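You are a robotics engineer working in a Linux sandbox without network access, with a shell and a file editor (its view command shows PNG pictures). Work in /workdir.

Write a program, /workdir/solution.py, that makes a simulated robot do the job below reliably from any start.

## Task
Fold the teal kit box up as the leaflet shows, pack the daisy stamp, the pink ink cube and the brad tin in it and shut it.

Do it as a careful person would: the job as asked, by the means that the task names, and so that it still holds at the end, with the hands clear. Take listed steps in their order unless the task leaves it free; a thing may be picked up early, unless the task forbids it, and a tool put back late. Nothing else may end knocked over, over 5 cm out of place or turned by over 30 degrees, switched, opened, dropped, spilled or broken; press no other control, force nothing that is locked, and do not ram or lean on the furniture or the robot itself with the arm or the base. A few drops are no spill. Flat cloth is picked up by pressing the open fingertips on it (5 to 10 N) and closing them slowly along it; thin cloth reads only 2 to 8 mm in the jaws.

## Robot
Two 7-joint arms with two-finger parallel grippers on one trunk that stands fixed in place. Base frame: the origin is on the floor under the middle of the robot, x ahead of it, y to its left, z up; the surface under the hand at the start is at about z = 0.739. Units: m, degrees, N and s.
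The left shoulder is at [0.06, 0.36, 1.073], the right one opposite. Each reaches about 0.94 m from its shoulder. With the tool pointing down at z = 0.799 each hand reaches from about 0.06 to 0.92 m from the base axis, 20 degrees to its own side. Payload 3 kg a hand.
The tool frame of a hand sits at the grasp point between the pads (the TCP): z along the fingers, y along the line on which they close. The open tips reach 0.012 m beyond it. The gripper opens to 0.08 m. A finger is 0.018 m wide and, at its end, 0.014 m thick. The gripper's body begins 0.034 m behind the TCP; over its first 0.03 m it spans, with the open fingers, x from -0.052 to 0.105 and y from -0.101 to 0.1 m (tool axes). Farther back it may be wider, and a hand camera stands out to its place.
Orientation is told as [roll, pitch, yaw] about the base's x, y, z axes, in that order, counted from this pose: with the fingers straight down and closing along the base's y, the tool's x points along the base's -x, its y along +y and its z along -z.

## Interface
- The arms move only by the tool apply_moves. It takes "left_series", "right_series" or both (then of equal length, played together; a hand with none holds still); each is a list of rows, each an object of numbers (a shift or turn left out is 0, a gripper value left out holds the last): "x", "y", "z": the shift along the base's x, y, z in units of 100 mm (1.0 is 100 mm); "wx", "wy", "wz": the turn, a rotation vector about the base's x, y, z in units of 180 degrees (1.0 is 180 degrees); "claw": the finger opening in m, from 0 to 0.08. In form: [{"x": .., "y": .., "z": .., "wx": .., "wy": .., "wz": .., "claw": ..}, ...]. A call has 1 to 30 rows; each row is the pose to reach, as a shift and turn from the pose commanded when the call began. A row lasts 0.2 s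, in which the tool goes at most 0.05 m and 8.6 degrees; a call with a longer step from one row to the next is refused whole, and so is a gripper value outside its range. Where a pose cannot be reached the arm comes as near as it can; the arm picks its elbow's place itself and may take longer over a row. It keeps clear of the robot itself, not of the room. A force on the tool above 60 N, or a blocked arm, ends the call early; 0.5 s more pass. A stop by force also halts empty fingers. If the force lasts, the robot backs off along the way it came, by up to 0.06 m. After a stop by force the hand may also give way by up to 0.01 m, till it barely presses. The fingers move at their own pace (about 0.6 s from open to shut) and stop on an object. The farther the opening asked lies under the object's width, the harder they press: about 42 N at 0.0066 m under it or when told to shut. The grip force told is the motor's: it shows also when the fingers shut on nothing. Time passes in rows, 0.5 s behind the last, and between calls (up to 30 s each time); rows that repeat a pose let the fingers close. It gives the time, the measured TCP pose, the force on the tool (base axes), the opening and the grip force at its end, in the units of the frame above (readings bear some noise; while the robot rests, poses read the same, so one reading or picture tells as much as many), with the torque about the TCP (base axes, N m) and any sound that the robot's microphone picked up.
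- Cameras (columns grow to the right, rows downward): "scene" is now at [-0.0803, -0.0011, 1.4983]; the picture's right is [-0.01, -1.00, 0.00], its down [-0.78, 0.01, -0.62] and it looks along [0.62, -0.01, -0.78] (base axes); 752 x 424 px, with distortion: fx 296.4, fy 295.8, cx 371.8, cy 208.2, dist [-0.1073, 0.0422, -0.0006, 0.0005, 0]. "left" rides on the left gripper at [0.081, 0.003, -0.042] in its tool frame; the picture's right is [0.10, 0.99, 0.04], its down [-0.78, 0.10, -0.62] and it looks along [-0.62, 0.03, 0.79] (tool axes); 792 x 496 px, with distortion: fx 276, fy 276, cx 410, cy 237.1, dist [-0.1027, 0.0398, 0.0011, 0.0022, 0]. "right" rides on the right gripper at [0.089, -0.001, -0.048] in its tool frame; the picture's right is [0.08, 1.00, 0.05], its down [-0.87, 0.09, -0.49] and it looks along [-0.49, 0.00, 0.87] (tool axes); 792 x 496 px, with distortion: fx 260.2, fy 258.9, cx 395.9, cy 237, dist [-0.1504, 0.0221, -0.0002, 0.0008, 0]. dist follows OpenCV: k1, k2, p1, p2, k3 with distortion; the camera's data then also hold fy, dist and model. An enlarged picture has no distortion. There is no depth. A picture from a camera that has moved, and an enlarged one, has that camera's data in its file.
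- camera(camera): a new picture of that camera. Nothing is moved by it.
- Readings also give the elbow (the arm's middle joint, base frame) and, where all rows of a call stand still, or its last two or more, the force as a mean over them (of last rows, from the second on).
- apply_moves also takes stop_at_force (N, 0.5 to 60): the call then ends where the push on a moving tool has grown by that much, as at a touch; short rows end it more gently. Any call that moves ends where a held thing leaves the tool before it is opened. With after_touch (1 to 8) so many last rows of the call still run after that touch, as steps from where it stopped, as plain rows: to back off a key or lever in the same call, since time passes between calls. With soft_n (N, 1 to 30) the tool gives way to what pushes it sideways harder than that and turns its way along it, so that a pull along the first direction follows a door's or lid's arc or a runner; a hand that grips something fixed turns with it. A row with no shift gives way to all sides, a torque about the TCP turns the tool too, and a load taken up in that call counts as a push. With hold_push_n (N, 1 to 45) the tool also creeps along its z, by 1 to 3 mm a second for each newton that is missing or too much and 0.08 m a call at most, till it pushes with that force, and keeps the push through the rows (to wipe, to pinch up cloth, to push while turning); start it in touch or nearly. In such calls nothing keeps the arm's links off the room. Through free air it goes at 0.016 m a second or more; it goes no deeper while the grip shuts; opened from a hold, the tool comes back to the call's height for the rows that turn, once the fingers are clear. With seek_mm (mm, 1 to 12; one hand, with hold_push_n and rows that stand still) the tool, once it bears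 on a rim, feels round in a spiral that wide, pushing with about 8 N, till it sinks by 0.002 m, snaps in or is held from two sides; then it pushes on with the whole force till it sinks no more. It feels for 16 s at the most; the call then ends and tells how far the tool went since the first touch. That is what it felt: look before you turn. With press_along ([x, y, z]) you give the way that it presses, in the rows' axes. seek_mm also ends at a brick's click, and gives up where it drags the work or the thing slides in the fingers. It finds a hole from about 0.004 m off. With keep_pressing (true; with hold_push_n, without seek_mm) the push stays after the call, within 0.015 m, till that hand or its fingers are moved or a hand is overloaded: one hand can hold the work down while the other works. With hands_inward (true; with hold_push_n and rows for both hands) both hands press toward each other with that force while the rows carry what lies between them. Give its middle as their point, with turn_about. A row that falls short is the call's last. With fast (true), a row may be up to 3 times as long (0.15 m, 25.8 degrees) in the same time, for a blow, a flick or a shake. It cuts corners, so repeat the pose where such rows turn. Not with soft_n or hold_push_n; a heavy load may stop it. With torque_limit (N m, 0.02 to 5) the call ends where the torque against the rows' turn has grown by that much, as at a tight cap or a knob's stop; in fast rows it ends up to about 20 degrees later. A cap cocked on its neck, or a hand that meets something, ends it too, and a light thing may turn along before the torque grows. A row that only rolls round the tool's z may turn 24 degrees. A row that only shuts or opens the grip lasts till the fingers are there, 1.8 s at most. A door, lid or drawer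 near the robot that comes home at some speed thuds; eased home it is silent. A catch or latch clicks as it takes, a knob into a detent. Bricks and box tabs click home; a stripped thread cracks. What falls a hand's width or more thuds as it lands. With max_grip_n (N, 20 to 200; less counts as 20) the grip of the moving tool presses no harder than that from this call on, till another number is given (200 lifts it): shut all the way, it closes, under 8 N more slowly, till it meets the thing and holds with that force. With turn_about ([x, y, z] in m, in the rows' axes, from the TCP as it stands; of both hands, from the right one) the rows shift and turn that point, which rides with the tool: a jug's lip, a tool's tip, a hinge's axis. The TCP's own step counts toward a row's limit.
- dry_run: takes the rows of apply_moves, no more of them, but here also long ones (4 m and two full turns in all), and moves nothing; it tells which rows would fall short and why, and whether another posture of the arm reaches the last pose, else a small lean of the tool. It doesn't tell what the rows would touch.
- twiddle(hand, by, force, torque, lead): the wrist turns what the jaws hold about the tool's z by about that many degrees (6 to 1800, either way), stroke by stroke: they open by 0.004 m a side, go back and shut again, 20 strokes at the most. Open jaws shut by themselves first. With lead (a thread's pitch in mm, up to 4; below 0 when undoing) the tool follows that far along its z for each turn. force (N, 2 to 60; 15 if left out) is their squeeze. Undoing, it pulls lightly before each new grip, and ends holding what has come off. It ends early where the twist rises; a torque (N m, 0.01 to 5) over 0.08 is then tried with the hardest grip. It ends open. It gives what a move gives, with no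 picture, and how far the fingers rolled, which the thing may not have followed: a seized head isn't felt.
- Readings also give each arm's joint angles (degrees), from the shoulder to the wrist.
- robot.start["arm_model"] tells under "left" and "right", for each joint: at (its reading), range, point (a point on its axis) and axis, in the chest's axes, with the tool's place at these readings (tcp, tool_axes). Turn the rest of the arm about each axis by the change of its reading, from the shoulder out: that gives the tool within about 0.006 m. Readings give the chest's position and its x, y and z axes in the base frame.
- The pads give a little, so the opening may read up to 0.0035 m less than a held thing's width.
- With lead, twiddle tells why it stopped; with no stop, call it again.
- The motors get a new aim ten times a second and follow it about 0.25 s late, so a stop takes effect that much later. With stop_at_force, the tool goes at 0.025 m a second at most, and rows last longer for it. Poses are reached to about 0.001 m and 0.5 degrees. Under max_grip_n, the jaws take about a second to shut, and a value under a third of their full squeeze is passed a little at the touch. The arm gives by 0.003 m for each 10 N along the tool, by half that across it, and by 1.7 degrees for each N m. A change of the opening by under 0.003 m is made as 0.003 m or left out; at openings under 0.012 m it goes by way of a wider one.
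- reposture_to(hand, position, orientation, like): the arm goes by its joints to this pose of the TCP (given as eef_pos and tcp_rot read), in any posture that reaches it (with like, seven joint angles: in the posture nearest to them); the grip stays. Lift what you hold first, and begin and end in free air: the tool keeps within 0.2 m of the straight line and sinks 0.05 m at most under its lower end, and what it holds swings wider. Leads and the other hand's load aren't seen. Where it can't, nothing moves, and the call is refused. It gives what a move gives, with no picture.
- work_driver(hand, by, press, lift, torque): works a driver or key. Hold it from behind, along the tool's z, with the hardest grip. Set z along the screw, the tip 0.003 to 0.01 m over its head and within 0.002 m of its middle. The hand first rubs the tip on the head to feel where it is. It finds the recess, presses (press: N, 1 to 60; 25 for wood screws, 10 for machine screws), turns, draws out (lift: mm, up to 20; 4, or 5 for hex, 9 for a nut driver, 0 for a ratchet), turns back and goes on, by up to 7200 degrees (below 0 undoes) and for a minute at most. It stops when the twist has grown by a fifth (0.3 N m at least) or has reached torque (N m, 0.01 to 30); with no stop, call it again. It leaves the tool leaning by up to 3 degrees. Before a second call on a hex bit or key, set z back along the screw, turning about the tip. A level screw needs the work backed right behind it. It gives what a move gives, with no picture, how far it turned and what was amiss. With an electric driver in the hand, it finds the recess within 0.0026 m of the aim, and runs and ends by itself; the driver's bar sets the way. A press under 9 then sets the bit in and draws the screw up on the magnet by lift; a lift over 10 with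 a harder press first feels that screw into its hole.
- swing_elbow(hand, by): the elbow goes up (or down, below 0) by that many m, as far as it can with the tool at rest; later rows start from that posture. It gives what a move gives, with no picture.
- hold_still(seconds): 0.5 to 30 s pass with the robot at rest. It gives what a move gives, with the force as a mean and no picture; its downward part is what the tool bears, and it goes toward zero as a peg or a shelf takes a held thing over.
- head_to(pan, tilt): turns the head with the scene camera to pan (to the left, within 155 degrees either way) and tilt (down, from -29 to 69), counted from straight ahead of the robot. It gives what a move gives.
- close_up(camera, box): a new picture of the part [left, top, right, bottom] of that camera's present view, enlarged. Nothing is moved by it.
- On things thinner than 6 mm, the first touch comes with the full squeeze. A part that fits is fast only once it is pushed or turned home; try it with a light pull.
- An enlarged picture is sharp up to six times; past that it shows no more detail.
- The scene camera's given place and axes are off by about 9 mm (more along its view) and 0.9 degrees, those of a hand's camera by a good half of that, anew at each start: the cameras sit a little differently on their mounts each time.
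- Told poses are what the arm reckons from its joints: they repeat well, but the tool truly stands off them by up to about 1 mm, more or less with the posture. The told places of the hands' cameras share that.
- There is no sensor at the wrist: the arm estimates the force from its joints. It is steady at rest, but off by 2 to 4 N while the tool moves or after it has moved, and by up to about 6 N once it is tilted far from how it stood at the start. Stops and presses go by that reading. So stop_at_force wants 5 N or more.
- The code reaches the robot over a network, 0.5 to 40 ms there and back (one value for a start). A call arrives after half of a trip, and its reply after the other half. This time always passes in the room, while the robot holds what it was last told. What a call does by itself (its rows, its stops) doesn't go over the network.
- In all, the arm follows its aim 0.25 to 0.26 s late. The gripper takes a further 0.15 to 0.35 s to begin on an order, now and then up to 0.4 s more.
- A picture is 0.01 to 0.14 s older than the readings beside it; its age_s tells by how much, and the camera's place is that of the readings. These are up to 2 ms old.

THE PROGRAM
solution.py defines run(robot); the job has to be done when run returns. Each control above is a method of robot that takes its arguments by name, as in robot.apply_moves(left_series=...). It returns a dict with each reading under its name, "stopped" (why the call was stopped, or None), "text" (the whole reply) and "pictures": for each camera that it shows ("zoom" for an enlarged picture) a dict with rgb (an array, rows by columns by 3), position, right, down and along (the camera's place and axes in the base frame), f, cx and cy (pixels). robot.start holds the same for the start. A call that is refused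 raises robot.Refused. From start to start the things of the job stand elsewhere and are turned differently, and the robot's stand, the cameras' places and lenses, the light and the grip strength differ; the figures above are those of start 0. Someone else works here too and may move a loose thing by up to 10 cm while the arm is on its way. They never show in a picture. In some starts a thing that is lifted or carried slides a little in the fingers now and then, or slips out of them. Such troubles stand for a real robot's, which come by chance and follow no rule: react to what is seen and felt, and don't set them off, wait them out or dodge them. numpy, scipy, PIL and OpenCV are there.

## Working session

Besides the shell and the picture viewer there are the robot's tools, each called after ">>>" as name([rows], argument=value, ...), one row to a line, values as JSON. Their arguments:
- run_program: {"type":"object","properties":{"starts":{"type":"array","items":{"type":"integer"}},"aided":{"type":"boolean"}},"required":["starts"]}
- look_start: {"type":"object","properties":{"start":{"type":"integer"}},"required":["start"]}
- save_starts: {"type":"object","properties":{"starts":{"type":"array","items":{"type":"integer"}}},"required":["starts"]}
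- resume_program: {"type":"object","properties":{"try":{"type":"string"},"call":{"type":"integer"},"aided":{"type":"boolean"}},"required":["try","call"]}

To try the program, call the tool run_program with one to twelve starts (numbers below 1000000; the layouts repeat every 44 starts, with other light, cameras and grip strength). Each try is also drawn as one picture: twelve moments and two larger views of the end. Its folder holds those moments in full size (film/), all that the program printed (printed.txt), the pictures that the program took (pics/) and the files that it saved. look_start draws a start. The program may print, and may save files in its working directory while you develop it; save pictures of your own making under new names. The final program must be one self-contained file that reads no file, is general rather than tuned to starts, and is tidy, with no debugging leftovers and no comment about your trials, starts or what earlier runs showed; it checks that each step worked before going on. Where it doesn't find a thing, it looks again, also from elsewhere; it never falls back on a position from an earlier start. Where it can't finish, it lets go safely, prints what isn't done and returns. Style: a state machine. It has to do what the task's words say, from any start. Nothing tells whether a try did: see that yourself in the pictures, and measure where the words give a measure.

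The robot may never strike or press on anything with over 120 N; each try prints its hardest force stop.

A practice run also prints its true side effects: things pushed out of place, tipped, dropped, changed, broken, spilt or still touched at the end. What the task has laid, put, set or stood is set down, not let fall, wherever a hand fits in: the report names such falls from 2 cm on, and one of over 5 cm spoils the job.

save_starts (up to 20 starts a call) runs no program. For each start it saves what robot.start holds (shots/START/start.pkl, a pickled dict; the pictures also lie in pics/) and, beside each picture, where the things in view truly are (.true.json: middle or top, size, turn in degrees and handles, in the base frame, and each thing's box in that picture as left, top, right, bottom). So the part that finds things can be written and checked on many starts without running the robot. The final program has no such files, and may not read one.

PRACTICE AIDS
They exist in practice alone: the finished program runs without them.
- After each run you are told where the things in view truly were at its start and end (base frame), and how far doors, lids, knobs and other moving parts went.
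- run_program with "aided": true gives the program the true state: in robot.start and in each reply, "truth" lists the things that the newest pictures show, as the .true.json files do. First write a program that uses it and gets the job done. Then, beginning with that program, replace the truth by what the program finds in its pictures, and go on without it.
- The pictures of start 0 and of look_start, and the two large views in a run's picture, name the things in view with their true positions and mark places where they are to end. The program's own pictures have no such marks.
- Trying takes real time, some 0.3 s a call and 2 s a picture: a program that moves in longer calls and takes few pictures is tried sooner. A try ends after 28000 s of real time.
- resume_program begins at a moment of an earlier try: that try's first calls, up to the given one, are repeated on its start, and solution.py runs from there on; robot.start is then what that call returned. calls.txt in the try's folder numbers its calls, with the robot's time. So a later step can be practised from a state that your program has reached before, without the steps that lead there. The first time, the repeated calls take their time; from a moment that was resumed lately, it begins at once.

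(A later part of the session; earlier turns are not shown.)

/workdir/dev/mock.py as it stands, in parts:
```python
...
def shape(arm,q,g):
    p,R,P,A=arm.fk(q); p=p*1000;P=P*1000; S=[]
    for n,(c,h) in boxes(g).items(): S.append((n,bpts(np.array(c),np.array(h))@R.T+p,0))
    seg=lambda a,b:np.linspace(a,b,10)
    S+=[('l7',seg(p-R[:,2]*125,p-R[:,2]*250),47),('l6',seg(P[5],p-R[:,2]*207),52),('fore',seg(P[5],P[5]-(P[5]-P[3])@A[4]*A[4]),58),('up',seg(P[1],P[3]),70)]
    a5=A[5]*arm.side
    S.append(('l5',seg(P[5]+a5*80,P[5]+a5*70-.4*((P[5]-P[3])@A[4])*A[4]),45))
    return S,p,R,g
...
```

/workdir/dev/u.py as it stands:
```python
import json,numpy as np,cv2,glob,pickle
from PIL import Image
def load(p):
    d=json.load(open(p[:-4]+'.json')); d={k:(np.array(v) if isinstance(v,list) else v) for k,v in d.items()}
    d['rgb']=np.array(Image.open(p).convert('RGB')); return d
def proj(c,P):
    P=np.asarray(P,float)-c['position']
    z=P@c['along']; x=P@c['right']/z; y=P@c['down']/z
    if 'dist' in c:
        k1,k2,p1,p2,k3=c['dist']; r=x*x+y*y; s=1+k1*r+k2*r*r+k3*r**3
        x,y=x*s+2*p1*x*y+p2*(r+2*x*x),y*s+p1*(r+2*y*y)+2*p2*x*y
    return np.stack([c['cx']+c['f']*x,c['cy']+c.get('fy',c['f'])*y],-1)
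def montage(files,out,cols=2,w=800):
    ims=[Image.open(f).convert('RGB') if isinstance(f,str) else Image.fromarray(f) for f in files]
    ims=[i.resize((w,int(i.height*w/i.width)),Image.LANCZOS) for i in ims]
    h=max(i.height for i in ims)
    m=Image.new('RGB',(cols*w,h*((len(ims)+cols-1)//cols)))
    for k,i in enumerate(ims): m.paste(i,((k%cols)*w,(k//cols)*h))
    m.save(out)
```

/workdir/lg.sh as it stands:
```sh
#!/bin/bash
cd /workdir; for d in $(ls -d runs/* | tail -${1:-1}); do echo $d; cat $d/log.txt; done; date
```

>>> run_program(starts=[4,7,30,61,105], aided=true)

```text
start 4: the program ran to its end; ended at 18 s after 11 calls; force stops 1, the hardest at 60 N; side effects: kit box is still touched; picture: runs/042_start4/film.png
truly, at the start (base frame, m): teal kit box middle [0.521, -0.162, 0.739], turned -99.0 degrees; daisy stamp middle [0.5, 0.168, 0.754], turned -154.0 degrees; teal kit box inside top [0.522, -0.162, 0.741], turned -99.0 degrees; pink ink cube middle [0.561, 0.127, 0.754], turned 105.0 degrees; brad tin middle [0.621, 0.093, 0.753], turned 164.0 degrees; teal kit box right side middle [0.503, -0.272, 0.739], turned to 0.0 degrees (shut 90.0, open 0.0); teal kit box right front ear middle [0.407, -0.256, 0.739], turned to -0.0 degrees (shut 90.0, open 0.0); teal kit box front wall middle [0.425, -0.147, 0.739], turned to -0.0 degrees (shut 90.0, open 0.0); teal kit box wall top middle [0.398, -0.142, 0.739], turned to -0.0 degrees (shut 90.0, open 0.0); teal kit box inner wall middle [0.371, -0.138, 0.739], turned to -0.0 degrees (shut 90.0, open 0.0); teal kit box right back ear middle [0.598, -0.286, 0.739], turned to 0.0 degrees (shut 90.0, open 0.0); teal kit box back wall middle [0.616, -0.177, 0.739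], turned to -0.0 degrees (shut 90.0, open 0.0); teal kit box left side middle [0.538, -0.052, 0.739], turned to -0.0 degrees (shut 90.0, open 0.0); teal kit box left front ear middle [0.442, -0.037, 0.739], turned to -0.0 degrees (shut 90.0, open 0.0); kit goods board middle [0.556, 0.14, 0.741], turned 64.0 degrees; teal kit box left back ear middle [0.633, -0.067, 0.739], turned to 0.0 degrees (shut 90.0, open 0.0)
truly, at the end (base frame, m): teal kit box middle [0.525, -0.162, 0.739], turned -99.0 degrees; daisy stamp middle [0.5, 0.168, 0.754], turned -154.0 degrees; teal kit box inside top [0.526, -0.162, 0.741], turned -99.0 degrees; pink ink cube middle [0.561, 0.127, 0.754], turned 105.0 degrees; brad tin middle [0.621, 0.093, 0.753], turned 164.0 degrees; teal kit box right side middle [0.507, -0.269, 0.751], turned to 26.9 degrees (shut 90.0, open 0.0); teal kit box left side middle [0.542, -0.052, 0.74], turned to 0.0 degrees (shut 90.0, open 0.0); teal kit box front wall middle [0.43, -0.147, 0.74], turned to 0.0 degrees (shut 90.0, open 0.0); teal kit box back wall middle [0.62, -0.177, 0.739], turned to -0.0 degrees (shut 90.0, open 0.0); teal kit box right front ear middle [0.411, -0.254, 0.751], turned to 0.0 degrees (shut 90.0, open 0.0); teal kit box right back ear middle [0.602, -0.284, 0.751], turned to 0.0 degrees (shut 90.0, open 0.0); teal kit box wall top middle [0.402, -0.143, 0.74], turned to -0.0 degrees (shut 90.0, open 0.0); teal kit box left back ear middle [0.637, -0.068, 0.74], turned to 0.0 degrees (shut 90.0, open 0.0); teal kit box left front ear middle [0.446, -0.037, 0.74], turned to 0.0 degrees (shut 90.0, open 0.0); teal kit box inner wall middle [0.375, -0.138, 0.74], turned to -0.0 degrees (shut 90.0, open 0.0); teal kit box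 lid middle [0.709, -0.192, 0.739], turned to 0.0 degrees (shut 90.0, open 0.0)
truly, parts that move: teal kit box right side turns from 90 (shut) to 0 (open) degrees: 0 at the start, 0 to 56.1 on the way, 26.9 at the end; teal kit box right front ear turns from 90 (shut) to 0 (open) degrees: -0 at the start, -0 to -0 on the way, 0 at the end; teal kit box front wall turns from 90 (shut) to 0 (open) degrees: -0 at the start, -0 to -0 on the way, 0 at the end; teal kit box wall top turns from 90 (shut) to 0 (open) degrees: -0 at the start, -0 to -0 on the way, -0 at the end; teal kit box inner wall turns from 90 (shut) to 0 (open) degrees: -0 at the start, -0 to -0 on the way, -0 at the end; teal kit box right back ear turns from 90 (shut) to 0 (open) degrees: 0 at the start, 0 to 0 on the way, 0 at the end; teal kit box back wall turns from 90 (shut) to 0 (open) degrees: -0 at the start, -0 to -0 on the way, -0 at the end; teal kit box left side turns from 90 (shut) to 0 (open) degrees: -0 at the start, -0 to -0 on the way, 0 at the end

start 7: the program ran to its end; ended at 64 s after 12 calls; force stops 0; side effects: kit box is still touched; picture: runs/042_start7/film.png
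truly, at the start (base frame, m): teal kit box middle [0.415, 0.017, 0.736], turned -105.0 degrees; daisy stamp middle [0.488, 0.279, 0.75], turned 40.0 degrees; teal kit box inside top [0.416, 0.016, 0.737], turned -105.0 degrees; pink ink cube middle [0.555, 0.267, 0.75], turned -119.0 degrees; brad tin middle [0.616, 0.234, 0.749], turned 65.0 degrees; teal kit box right lid wing middle [0.573, -0.129, 0.736], turned to 0.0 degrees (shut 90.0, open 0.0); teal kit box lid middle [0.596, -0.031, 0.736], turned to 0.0 degrees (shut 90.0, open 0.0); teal kit box right back ear middle [0.479, -0.115, 0.736], turned to 0.0 degrees (shut 90.0, open 0.0); teal kit box back wall middle [0.508, -0.008, 0.736], turned to -0.0 degrees (shut 90.0, open 0.0); teal kit box lid flap middle [0.68, -0.053, 0.736], turned to 0.0 degrees (shut 90.0, open 0.0); teal kit box right side middle [0.387, -0.091, 0.736], turned to 0.0 degrees (shut 90.0, open 0.0); teal kit box left lid wing middle [0.624, 0.066, 0.736], turned to 0.0 degrees (shut 90.0, open 0.0); teal kit box left back ear middle [0.535, 0.1, 0.736], turned to 0.0 degrees (shut 90.0, open 0.0); teal kit box left side middle [0.443, 0.124, 0.736], turned to -0.0 degrees (shut 90.0, open 0.0); teal kit box right front ear middle [0.292, -0.066, 0.736], turned to -0.0 degrees (shut 90.0, open 0.0); teal kit box front wall middle [0.322, 0.041, 0.736], turned to -0.0 degrees (shut 90.0, open 0.0)
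truly, at the end (base frame, m): teal kit box middle [0.417, 0.018, 0.736], turned -105.0 degrees; daisy stamp middle [0.488, 0.279, 0.75], turned 40.0 degrees; teal kit box inside top [0.419, 0.017, 0.737], turned -105.0 degrees; pink ink cube middle [0.555, 0.267, 0.75], turned -119.0 degrees; brad tin middle [0.616, 0.234, 0.749], turned 65.0 degrees; teal kit box right side middle [0.394, -0.07, 0.76], turned to 81.1 degrees (shut 90.0, open 0.0); teal kit box left side middle [0.446, 0.125, 0.736], turned to 0.0 degrees (shut 90.0, open 0.0); teal kit box back wall middle [0.51, -0.007, 0.736], turned to 0.0 degrees (shut 90.0, open 0.0); teal kit box front wall middle [0.324, 0.042, 0.736], turned to 0.0 degrees (shut 90.0, open 0.0); teal kit box right front ear middle [0.299, -0.045, 0.76], turned to -0.8 degrees (shut 90.0, open 0.0); teal kit box right back ear middle [0.486, -0.095, 0.76], turned to -0.8 degrees (shut 90.0, open 0.0); teal kit box left back ear middle [0.538, 0.1, 0.736], turned to 0.0 degrees (shut 90.0, open 0.0); teal kit box wall top middle [0.297, 0.05, 0.736], turned to -0.0 degrees (shut 90.0, open 0.0); teal kit box left front ear middle [0.352, 0.15, 0.736], turned to 0.0 degrees (shut 90.0, open 0.0); teal kit box inner wall middle [0.271, 0.057, 0.736], turned to -0.0 degrees (shut 90.0, open 0.0); teal kit box lid middle [0.598, -0.031, 0.736], turned to -0.0 degrees (shut 90.0, open 0.0)
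truly, parts that move: teal kit box right lid wing turns from 90 (shut) to 0 (open) degrees: 0 at the start, 0 to 0 on the way, 0 at the end; teal kit box lid turns from 90 (shut) to 0 (open) degrees: 0 at the start, 0 to 0 on the way, -0 at the end; teal kit box right back ear turns from 90 (shut) to 0 (open) degrees: 0 at the start, -6 to 0 on the way, -0.8 at the end; teal kit box back wall turns from 90 (shut) to 0 (open) degrees: -0 at the start, -0 to -0 on the way, 0 at the end; teal kit box lid flap turns from 90 (shut) to 0 (open) degrees: 0 at the start, 0 to 0 on the way, 0 at the end; teal kit box right side turns from 90 (shut) to 0 (open) degrees: 0 at the start, 0 to 137.4 on the way, 81.1 at the end; teal kit box left lid wing turns from 90 (shut) to 0 (open) degrees: 0 at the start, 0 to 0 on the way, 0 at the end; teal kit box left back ear turns from 90 (shut) to 0 (open) degrees: 0 at the start, 0 to 0 on the way, 0 at the end

start 30: the program ran to its end; ended at 64 s after 12 calls; force stops 0; side effects: kit box is still touched; picture: runs/042_start30/film.png
truly, at the start (base frame, m): teal kit box middle [0.496, -0.241, 0.75], turned -79.0 degrees; daisy stamp middle [0.504, 0.04, 0.764], turned 59.0 degrees; teal kit box inside top [0.497, -0.24, 0.751], turned -79.0 degrees; pink ink cube middle [0.574, 0.072, 0.764], turned -11.0 degrees; brad tin middle [0.636, 0.017, 0.764], turned 130.0 degrees; kit goods board middle [0.581, 0.044, 0.751], turned 82.0 degrees; teal kit box right side middle [0.517, -0.35, 0.75], turned to 0.0 degrees (shut 90.0, open 0.0); teal kit box front wall middle [0.401, -0.26, 0.75], turned to -0.0 degrees (shut 90.0, open 0.0); teal kit box back wall middle [0.59, -0.222, 0.75], turned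 to -0.0 degrees (shut 90.0, open 0.0); teal kit box right back ear middle [0.611, -0.331, 0.75], turned to 0.0 degrees (shut 90.0, open 0.0); teal kit box right front ear middle [0.422, -0.369, 0.75], turned to -0.0 degrees (shut 90.0, open 0.0); teal kit box wall top middle [0.374, -0.265, 0.75], turned to -0.0 degrees (shut 90.0, open 0.0); teal kit box left side middle [0.474, -0.132, 0.75], turned to 0.0 degrees (shut 90.0, open 0.0); teal kit box inner wall middle [0.347, -0.27, 0.75], turned to 0.0 degrees (shut 90.0, open 0.0); teal kit box left back ear middle [0.568, -0.113, 0.75], turned to 0.0 degrees (shut 90.0, open 0.0); teal kit box left front ear middle [0.378, -0.151, 0.75], turned to -0.0 degrees (shut 90.0, open 0.0)
truly, at the end (base frame, m): teal kit box middle [0.497, -0.243, 0.75], turned -79.0 degrees; daisy stamp middle [0.504, 0.04, 0.764], turned 59.0 degrees; teal kit box inside top [0.499, -0.242, 0.751], turned -79.0 degrees; pink ink cube middle [0.574, 0.072, 0.764], turned -11.0 degrees; brad tin middle [0.636, 0.017, 0.764], turned 130.0 degrees; teal kit box right side middle [0.514, -0.331, 0.774], turned to 81.4 degrees (shut 90.0, open 0.0); teal kit box left side middle [0.476, -0.134, 0.75], turned to 0.0 degrees (shut 90.0, open 0.0); teal kit box back wall middle [0.592, -0.224, 0.75], turned to 0.0 degrees (shut 90.0, open 0.0); teal kit box front wall middle [0.403, -0.261, 0.75], turned to 0.0 degrees (shut 90.0, open 0.0); teal kit box right back ear middle [0.608, -0.313, 0.774], turned to -1.0 degrees (shut 90.0, open 0.0); teal kit box right front ear middle [0.419, -0.35, 0.774], turned to -0.9 degrees (shut 90.0, open 0.0); teal kit box left back ear middle [0.57, -0.115, 0.75], turned to 0.0 degrees (shut 90.0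, open 0.0); teal kit box wall top middle [0.375, -0.266, 0.75], turned to -0.0 degrees (shut 90.0, open 0.0); teal kit box left front ear middle [0.38, -0.152, 0.75], turned to -0.0 degrees (shut 90.0, open 0.0); teal kit box inner wall middle [0.348, -0.272, 0.75], turned to -0.0 degrees (shut 90.0, open 0.0); teal kit box lid middle [0.681, -0.207, 0.75], turned to -0.0 degrees (shut 90.0, open 0.0)
truly, parts that move: teal kit box right side turns from 90 (shut) to 0 (open) degrees: 0 at the start, 0 to 137.8 on the way, 81.4 at the end; teal kit box front wall turns from 90 (shut) to 0 (open) degrees: -0 at the start, -0 to -0 on the way, 0 at the end; teal kit box back wall turns from 90 (shut) to 0 (open) degrees: -0 at the start, -0 to -0 on the way, 0 at the end; teal kit box right back ear turns from 90 (shut) to 0 (open) degrees: 0 at the start, -6.8 to 0 on the way, -1 at the end; teal kit box right front ear turns from 90 (shut) to 0 (open) degrees: -0 at the start, -6.8 to -0 on the way, -0.9 at the end; teal kit box wall top turns from 90 (shut) to 0 (open) degrees: -0 at the start, -0 to -0 on the way, -0 at the end; teal kit box left side turns from 90 (shut) to 0 (open) degrees: 0 at the start, 0 to 0 on the way, 0 at the end; teal kit box inner wall turns from 90 (shut) to 0 (open) degrees: 0 at the start, 0 to 0 on the way, -0 at the end

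start 61: the program ran to its end; ended at 63 s after 12 calls; force stops 0; side effects: kit box is still touched; picture: runs/042_start61/film.png
truly, at the start (base frame, m): teal kit box middle [0.505, -0.032, 0.751], turned -88.0 degrees; daisy stamp middle [0.418, 0.217, 0.765], turned -20.0 degrees; teal kit box inside top [0.507, -0.032, 0.752], turned -88.0 degrees; pink ink cube middle [0.412, 0.287, 0.766], turned 36.0 degrees; brad tin middle [0.438, 0.399, 0.765], turned 20.0 degrees; teal kit box front wall middle [0.409, -0.036, 0.751], turned to -0.0 degrees (shut 90.0, open 0.0); teal kit box right side middle [0.51, -0.144, 0.751], turned to 0.0 degrees (shut 90.0, open 0.0); teal kit box wall top middle [0.381, -0.038, 0.751], turned to -0.0 degrees (shut 90.0, open 0.0); teal kit box right front ear middle [0.412, -0.147, 0.751], turned to -0.0 degrees (shut 90.0, open 0.0); teal kit box back wall middle [0.601, -0.028, 0.751], turned to -0.0 degrees (shut 90.0, open 0.0); teal kit box inner wall middle [0.354, -0.039, 0.751], turned to -0.0 degrees (shut 90.0, open 0.0); teal kit box left side middle [0.5, 0.079, 0.751], turned to -0.0 degrees (shut 90.0, open 0.0); teal kit box right back ear middle [0.605, -0.139, 0.751], turned to 0.0 degrees (shut 90.0, open 0.0); teal kit box left front ear middle [0.403, 0.074, 0.751], turned to -0.0 degrees (shut 90.0, open 0.0); kit goods board middle [0.423, 0.299, 0.752], turned 165.0 degrees; teal kit box left back ear middle [0.596, 0.082, 0.751], turned to 0.0 degrees (shut 90.0, open 0.0)
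truly, at the end (base frame, m): teal kit box middle [0.506, -0.033, 0.751], turned -88.0 degrees; daisy stamp middle [0.418, 0.217, 0.765], turned -20.0 degrees; teal kit box inside top [0.508, -0.033, 0.752], turned -88.0 degrees; pink ink cube middle [0.412, 0.287, 0.766], turned 36.0 degrees; brad tin middle [0.438, 0.399, 0.765], turned 20.0 degrees; teal kit box right side middle [0.51, -0.122, 0.775], turned to 83.1 degrees (shut 90.0, open 0.0); teal kit box left side middle [0.502, 0.078, 0.751], turned to 0.0 degrees (shut 90.0, open 0.0); teal kit box back wall middle [0.603, -0.029, 0.751], turned to 0.0 degrees (shut 90.0, open 0.0); teal kit box front wall middle [0.41, -0.037, 0.751], turned to 0.0 degrees (shut 90.0, open 0.0); teal kit box right front ear middle [0.413, -0.127, 0.775], turned to -1.0 degrees (shut 90.0, open 0.0); teal kit box right back ear middle [0.606, -0.119, 0.775], turned to -1.0 degrees (shut 90.0, open 0.0); teal kit box left back ear middle [0.598, 0.082, 0.751], turned to 0.0 degrees (shut 90.0, open 0.0); teal kit box wall top middle [0.382, -0.038, 0.751], turned to -0.0 degrees (shut 90.0, open 0.0); teal kit box left front ear middle [0.405, 0.074, 0.751], turned to 0.0 degrees (shut 90.0, open 0.0); teal kit box inner wall middle [0.355, -0.039, 0.751], turned to -0.0 degrees (shut 90.0, open 0.0); teal kit box lid middle [0.694, -0.025, 0.751], turned to -0.0 degrees (shut 90.0, open 0.0)
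truly, parts that move: teal kit box front wall turns from 90 (shut) to 0 (open) degrees: -0 at the start, -0 to -0 on the way, 0 at the end; teal kit box right side turns from 90 (shut) to 0 (open) degrees: 0 at the start, 0 to 140.9 on the way, 83.1 at the end; teal kit box wall top turns from 90 (shut) to 0 (open) degrees: -0 at the start, -0 to -0 on the way, -0 at the end; teal kit box right front ear turns from 90 (shut) to 0 (open) degrees: -0 at the start, -13.2 to -0 on the way, -1 at the end; teal kit box back wall turns from 90 (shut) to 0 (open) degrees: -0 at the start, -0 to -0 on the way, 0 at the end; teal kit box inner wall turns from 90 (shut) to 0 (open) degrees: -0 at the start, -0 to -0 on the way, -0 at the end; teal kit box left side turns from 90 (shut) to 0 (open) degrees: -0 at the start, -0 to -0 on the way, 0 at the end; teal kit box right back ear turns from 90 (shut) to 0 (open) degrees: 0 at the start, -13.2 to 0 on the way, -1 at the end

start 105: the program ran to its end; ended at 17 s after 10 calls; force stops 1, the hardest at 71 N; side effects: kit box is still touched; picture: runs/042_start105/film.png
truly, at the start (base frame, m): teal kit box middle [0.505, -0.032, 0.751], turned -88.0 degrees; daisy stamp middle [0.418, 0.217, 0.765], turned -20.0 degrees; teal kit box inside top [0.507, -0.032, 0.752], turned -88.0 degrees; pink ink cube middle [0.412, 0.287, 0.766], turned 36.0 degrees; brad tin middle [0.438, 0.399, 0.765], turned 20.0 degrees; kit goods board middle [0.423, 0.299, 0.752], turned 165.0 degrees; teal kit box back wall middle [0.601, -0.028, 0.751], turned to -0.0 degrees (shut 90.0, open 0.0); teal kit box lid middle [0.692, -0.025, 0.751], turned to 0.0 degrees (shut 90.0, open 0.0); teal kit box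 left back ear middle [0.596, 0.082, 0.751], turned to 0.0 degrees (shut 90.0, open 0.0); teal kit box right back ear middle [0.605, -0.139, 0.751], turned to 0.0 degrees (shut 90.0, open 0.0); teal kit box left side middle [0.5, 0.079, 0.751], turned to -0.0 degrees (shut 90.0, open 0.0); teal kit box left lid wing middle [0.691, 0.076, 0.751], turned to 0.0 degrees (shut 90.0, open 0.0); teal kit box right side middle [0.51, -0.144, 0.751], turned to 0.0 degrees (shut 90.0, open 0.0); teal kit box right lid wing middle [0.699, -0.125, 0.751], turned to 0.0 degrees (shut 90.0, open 0.0); teal kit box front wall middle [0.409, -0.036, 0.751], turned to -0.0 degrees (shut 90.0, open 0.0); teal kit box lid flap middle [0.779, -0.021, 0.751], turned to 0.0 degrees (shut 90.0, open 0.0)
truly, at the end (base frame, m): teal kit box middle [0.507, -0.032, 0.751], turned -87.0 degrees; daisy stamp middle [0.418, 0.217, 0.765], turned -20.0 degrees; teal kit box inside top [0.508, -0.032, 0.752], turned -87.0 degrees; pink ink cube middle [0.412, 0.287, 0.766], turned 36.0 degrees; brad tin middle [0.438, 0.399, 0.765], turned 20.0 degrees; teal kit box right side middle [0.512, -0.14, 0.762], turned to 25.5 degrees (shut 90.0, open 0.0); teal kit box left side middle [0.502, 0.079, 0.751], turned to 0.0 degrees (shut 90.0, open 0.0); teal kit box back wall middle [0.603, -0.027, 0.751], turned to 0.0 degrees (shut 90.0, open 0.0); teal kit box front wall middle [0.411, -0.036, 0.751], turned to 0.0 degrees (shut 90.0, open 0.0); teal kit box right front ear middle [0.414, -0.145, 0.761], turned to 0.0 degrees (shut 90.0, open 0.0); teal kit box right back ear middle [0.607, -0.136, 0.761], turned to 0.0 degrees (shut 90.0, open 0.0); teal kit box left back ear middle [0.598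, 0.083, 0.751], turned to 0.0 degrees (shut 90.0, open 0.0); teal kit box wall top middle [0.383, -0.037, 0.751], turned to -0.0 degrees (shut 90.0, open 0.0); teal kit box left front ear middle [0.405, 0.075, 0.751], turned to 0.0 degrees (shut 90.0, open 0.0); teal kit box inner wall middle [0.355, -0.038, 0.751], turned to -0.0 degrees (shut 90.0, open 0.0); teal kit box lid middle [0.694, -0.023, 0.751], turned to -0.0 degrees (shut 90.0, open 0.0)
truly, parts that move: teal kit box back wall turns from 90 (shut) to 0 (open) degrees: -0 at the start, -0 to -0 on the way, 0 at the end; teal kit box lid turns from 90 (shut) to 0 (open) degrees: 0 at the start, 0 to 0 on the way, -0 at the end; teal kit box left back ear turns from 90 (shut) to 0 (open) degrees: 0 at the start, 0 to 0 on the way, 0 at the end; teal kit box right back ear turns from 90 (shut) to 0 (open) degrees: 0 at the start, 0 to 0 on the way, 0 at the end; teal kit box left side turns from 90 (shut) to 0 (open) degrees: -0 at the start, -0 to -0 on the way, 0 at the end; teal kit box left lid wing turns from 90 (shut) to 0 (open) degrees: 0 at the start, 0 to 0 on the way, 0 at the end; teal kit box right side turns from 90 (shut) to 0 (open) degrees: 0 at the start, 0 to 53.9 on the way, 25.5 at the end; teal kit box right lid wing turns from 90 (shut) to 0 (open) degrees: 0 at the start, 0 to 0 on the way, 0 at the end
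```

```bash
cd /workdir && ./lg.sh 5 | cut -c1-130
```

```text
runs/042_start105
#4 hold L(-26.7,0.8,16.4) F(-5,-3,19) |  box(1,-0,1) y-88 t0  
#7 lifted R(127.7,0.6,48.6) F(12,-5,10) | RS=54 box(-2,1,1) y-87 t0  
#8 STOP L(-28.7,2.1,16.7) F(-2,3,1) R(148.4,0.0,13.7) F(1,1,0) | RS=26 box(-1,2,1) y-87 t0 stopped in row 17 (right hand): the for
runs/042_start30
#4 hold L(-26.3,0.8,16.1) F(-5,-2,17) |  box(0,0,1) y-79 t0  
#7 lifted R(125.3,-0.0,46.3) F(6,-1,3) | RS=61   
#8 let go R(150.3,-0.5,13.7) F(-1,-2,2) | RS=29 box(1,1,1) y-79 t0  
#9 over R(71.5,1.0,38.2) F(6,-3,2) | RS=137 RFE=-4 RBE=-4   
#11 rel L(-25.4,1.7,16.1) F(-6,-2,27) R(131.0,0.4,79.6) F(-1,-2,-0) | RS=81   
#12 later L(-24.6,1.7,16.3) F(-5,-1,27) R(130.8,0.4,79.9) F(-1,-2,-0) | RS=81 box(2,1,1) y-79 t0  
runs/042_start4
#4 hold L(-25.5,1.7,16.8) F(-2,-3,18) |  box(2,2,1) y-99 t0  
#7 lifted R(125.7,1.2,46.2) F(6,-1,4) | RS=56 box(-3,2,1) y-99 t0  
#8 let go R(149.9,-1.3,14.7) F(-0,-1,5) | RS=27 box(-2,2,1) y-99 t0  
#9 STOP L(-28.8,1.3,17.4) F(1,0,2) R(148.6,-0.5,14.8) F(-0,-1,1) | RS=27  stopped in row 2 (right hand): the force on the tool pas
runs/042_start61
#4 hold L(-26.8,0.9,16.1) F(-5,-3,20) |  box(0,0,1) y-88 t0  
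#7 lifted R(128.4,0.4,49.6) F(13,-7,12) | RS=56   
#8 let go R(147.9,0.3,13.5) F(1,-1,12) | RS=27 box(0,1,1) y-88 t0  
#9 over R(72.7,-0.4,34.8) F(12,-2,4) | RS=139 RFE=-7 RBE=-7   
#11 rel L(-26.8,1.8,16.0) F(-7,-2,26) R(130.0,-0.5,81.1) F(1,-0,-1) | RS=83   
#12 later L(-26.2,2.3,15.9) F(-5,-1,27) R(129.7,-0.1,81.1) F(1,-1,-1) | RS=83 box(1,1,1) y-88 t0  
runs/042_start7
#4 hold L(-27.1,0.5,16.0) F(-3,-6,21) |  box(1,0,1) y-105 t0  
#7 lifted R(128.1,0.0,47.7) F(14,-1,12) | RS=53 box(-2,0,1) y-105 t0  
#8 let go R(148.0,0.0,13.8) F(1,0,8) | RS=25   
#9 over R(70.5,-0.1,36.3) F(7,0,4) | RS=137 RFE=-4 RBE=-3 box(-2,1,1) y-105 t0  
#11 rel L(-29.9,2.1,15.9) F(-7,-4,27) R(131.4,-0.2,80.7) F(-1,0,-0) | RS=81   
#12 later L(-29.0,2.5,15.9) F(-5,-3,27) R(131.3,-0.2,80.4) F(-0,1,-0) | RS=81   
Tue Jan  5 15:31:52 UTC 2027
```

```bash
cd /workdir
python3 - <<'F'
import sys; sys.path.insert(0,'dev')
from u import *
ims=[]
for n in range(40):
    c=load(f'shots/{n}/pics/000_left.png'); T={t['name']:t for t in json.load(open(f'shots/{n}/pics/000_left.true.json'))['things']}
    if 'kit goods board' not in T: continue
    u,v=proj(c,T['kit goods board']['centre'])
    if v<55 or u<90 or u>700: continue
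    ims.append(cv2.resize(cv2.getRectSubPix(c['rgb'],(180,150),(float(u),float(v))),None,fx=1.7,fy=1.7,interpolation=cv2.INTER_CUBIC)); cv2.putText(ims[-1],str(n),(5,20),0,.6,(255,255,0),2)
print(len(ims)); montage(ims[:15],'/tmp/v.png',5,306)
F
```

```text
28
```

View /tmp/v.png

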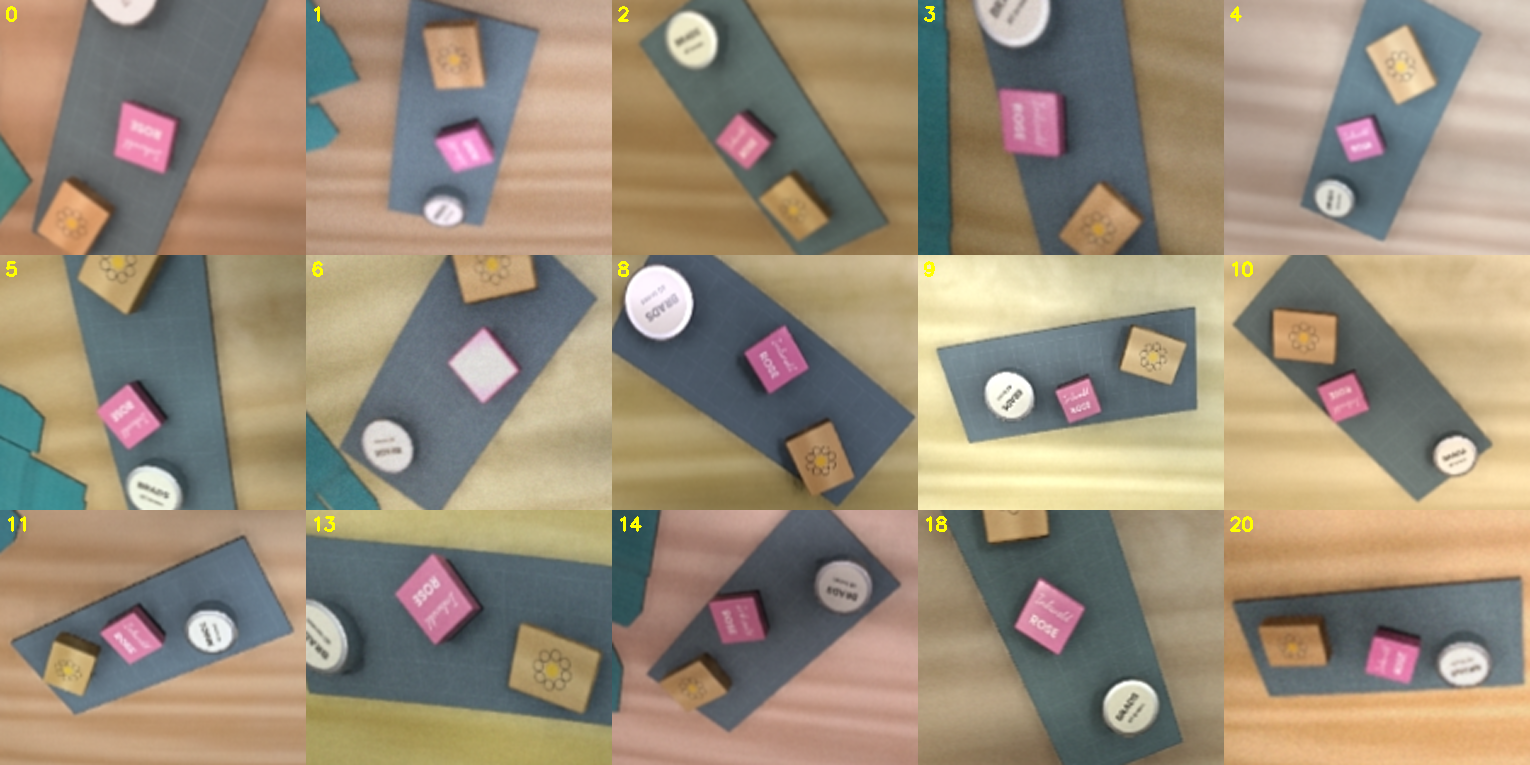

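```bash
cd /workdir && python3 - <<'F'
import sys; sys.path.insert(0,'dev')
from u import *
rows=[]
for n in range(40):
    T={}
    for f in glob.glob(f'shots/{n}/pics/*.true.json'): T.update({t['name']:t for t in json.load(open(f))['things']})
    for cam in ('scene','left','right'):
        c=load(f'shots/{n}/pics/000_{cam}.png'); im=cv2.GaussianBlur(c['rgb'].astype(np.float32),(0,0),.7); s=(im[...,1]-im[...,0])/(im[...,1]+im[...,0]+8)
        def samp(t,hx,y0,y1):
            a=np.radians(t['yaw']); g=np.random.uniform([-hx,y0],[hx,y1],(600,2)); P=np.c_[g@[[np.cos(a),np.sin(a)],[-np.sin(a),np.cos(a)]],0*g[:,0]]+t['centre']
            uv=proj(c,P).round().astype(int); k=(uv>=0).all(1)&(uv[:,0]<s.shape[1])&(uv[:,1]<(290 if cam!='scene' else 424))&((P-c['position'])@c['along']>.1); return s[uv[k,1],uv[k,0]]
        a=samp(T['teal kit box'],.06,-.05,.2); b=samp(T['kit goods board'],.03,-.1,.1)
        if len(a)>200: rows.append((n,cam,*np.percentile(a,[10,50,90]),np.percentile(b,75) if len(b)>100 else np.nan,np.percentile(s[s>.15],90)))
for cam in ('scene','left','right'):
    r=np.array([x[2:] for x in rows if x[1]==cam]); print(cam,len(r)); print(np.nanpercentile(r,[0,10,50,90,100],axis=0).round(2)); print('board/blank',np.nanmax(r[:,3]/r[:,1]).round(2),'p10/p50',np.sort(r[:,0]/r[:,1])[:6].round(2))
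F
f=$(ls runs/*/pics/*zoom*.json | head -1); cat $f; python3 -c "
from PIL import Image; print(Image.open('${f%.json}.png').size)"; grep close_up $(dirname $f)/../calls.txt | head -2
```

```text
{"position": [-0.0803, -0.0011, 1.4983], "right": [-0.0137, -0.9999, 0.0], "down": [-0.7812, 0.0107, -0.6241], "along": [0.6241, -0.0086, -0.7813], "f": 1265.4, "cx": 344.4, "cy": 661.8, "age_s": 0.119}(752, 421)
1 0.0 s close_up
2 0.1 s close_upTraceback (most recent call last):
  File "<stdin>", line 12, in <module>
KeyError: 'kit goods board'
```

```bash
cd /workdir && cat >> dev/u.py <<'F'
def truth(n):
    T={}
    for f in glob.glob(f'/workdir/shots/{n}/pics/*.true.json'): T.update({t['name']:t for t in json.load(open(f))['things']})
    return T
F
python3 - <<'F'
import sys; sys.path.insert(0,'dev')
from u import *
rows=[]
for n in range(40):
    T=truth(n)
    if 'kit goods board' not in T: continue
    for cam in ('scene','left','right'):
        c=load(f'shots/{n}/pics/000_{cam}.png'); im=cv2.GaussianBlur(c['rgb'].astype(np.float32),(0,0),.7); s=(im[...,1]-im[...,0])/(im[...,1]+im[...,0]+8)
        def samp(t,hx,y0,y1):
            a=np.radians(t['yaw']); g=np.random.uniform([-hx,y0],[hx,y1],(600,2)); P=np.c_[g@[[np.cos(a),np.sin(a)],[-np.sin(a),np.cos(a)]],0*g[:,0]]+t['centre']
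            uv=proj(c,P).round().astype(int); k=(uv>=0).all(1)&(uv[:,0]<s.shape[1])&(uv[:,1]<(290 if cam!='scene' else 424))&((P-c['position'])@c['along']>.1); return s[uv[k,1],uv[k,0]]
        a=samp(T['teal kit box'],.06,-.05,.2); b=samp(T['kit goods board'],.03,-.1,.1)
        if len(a)>200: rows.append((n,cam,*np.percentile(a,[10,50,90]),np.percentile(b,75) if len(b)>100 else np.nan,np.percentile(s[s>.15],90)))
for cam in ('scene','left','right'):
    r=np.array([x[2:] for x in rows if x[1]==cam]); print(cam,len(r)); print(np.nanpercentile(r,[0,10,50,90,100],axis=0).round(2)); print('board/blank',np.nanmax(r[:,3]/r[:,1]).round(2),'p10/p50',np.sort(r[:,0]/r[:,1])[:6].round(2))
F
grep -n close_up runs/003_start0/solution.py | head
```

```text
scene 33
[[0.23 0.25 0.27 0.01 0.26]
 [0.26 0.28 0.29 0.02 0.29]
 [0.31 0.33 0.34 0.05 0.34]
 [0.34 0.36 0.38 0.09 0.37]
 [0.36 0.39 0.41 0.11 0.4 ]]
board/blank 0.3 p10/p50 [0.91 0.91 0.91 0.91 0.92 0.92]
left 29
[[0.24 0.26 0.28 0.02 0.28]
 [0.26 0.28 0.3  0.05 0.29]
 [0.31 0.33 0.35 0.07 0.35]
 [0.34 0.37 0.39 0.1  0.38]
 [0.38 0.4  0.42 0.12 0.42]]
board/blank 0.32 p10/p50 [0.91 0.91 0.92 0.92 0.92 0.93]
right 32
[[0.22 0.24 0.26 0.01 0.26]
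 [0.25 0.27 0.29 0.03 0.29]
 [0.32 0.34 0.36 0.07 0.35]
 [0.36 0.39 0.41 0.11 0.4 ]
 [0.38 0.41 0.43 0.13 0.43]]
board/blank 0.33 p10/p50 [0.91 0.91 0.92 0.92 0.92 0.92]
6:    r=robot.close_up(camera='scene',box=[318,58,440,152])
9:    r=robot.close_up(camera='scene',box=[320,70,385,125])
10:    r=robot.close_up(camera='scene',box=[375,68,440,123])
11:    r=robot.close_up(camera='scene',box=[345,160,500,270])
12:    r=robot.close_up(camera='right',box=[340,0,640,300])
```

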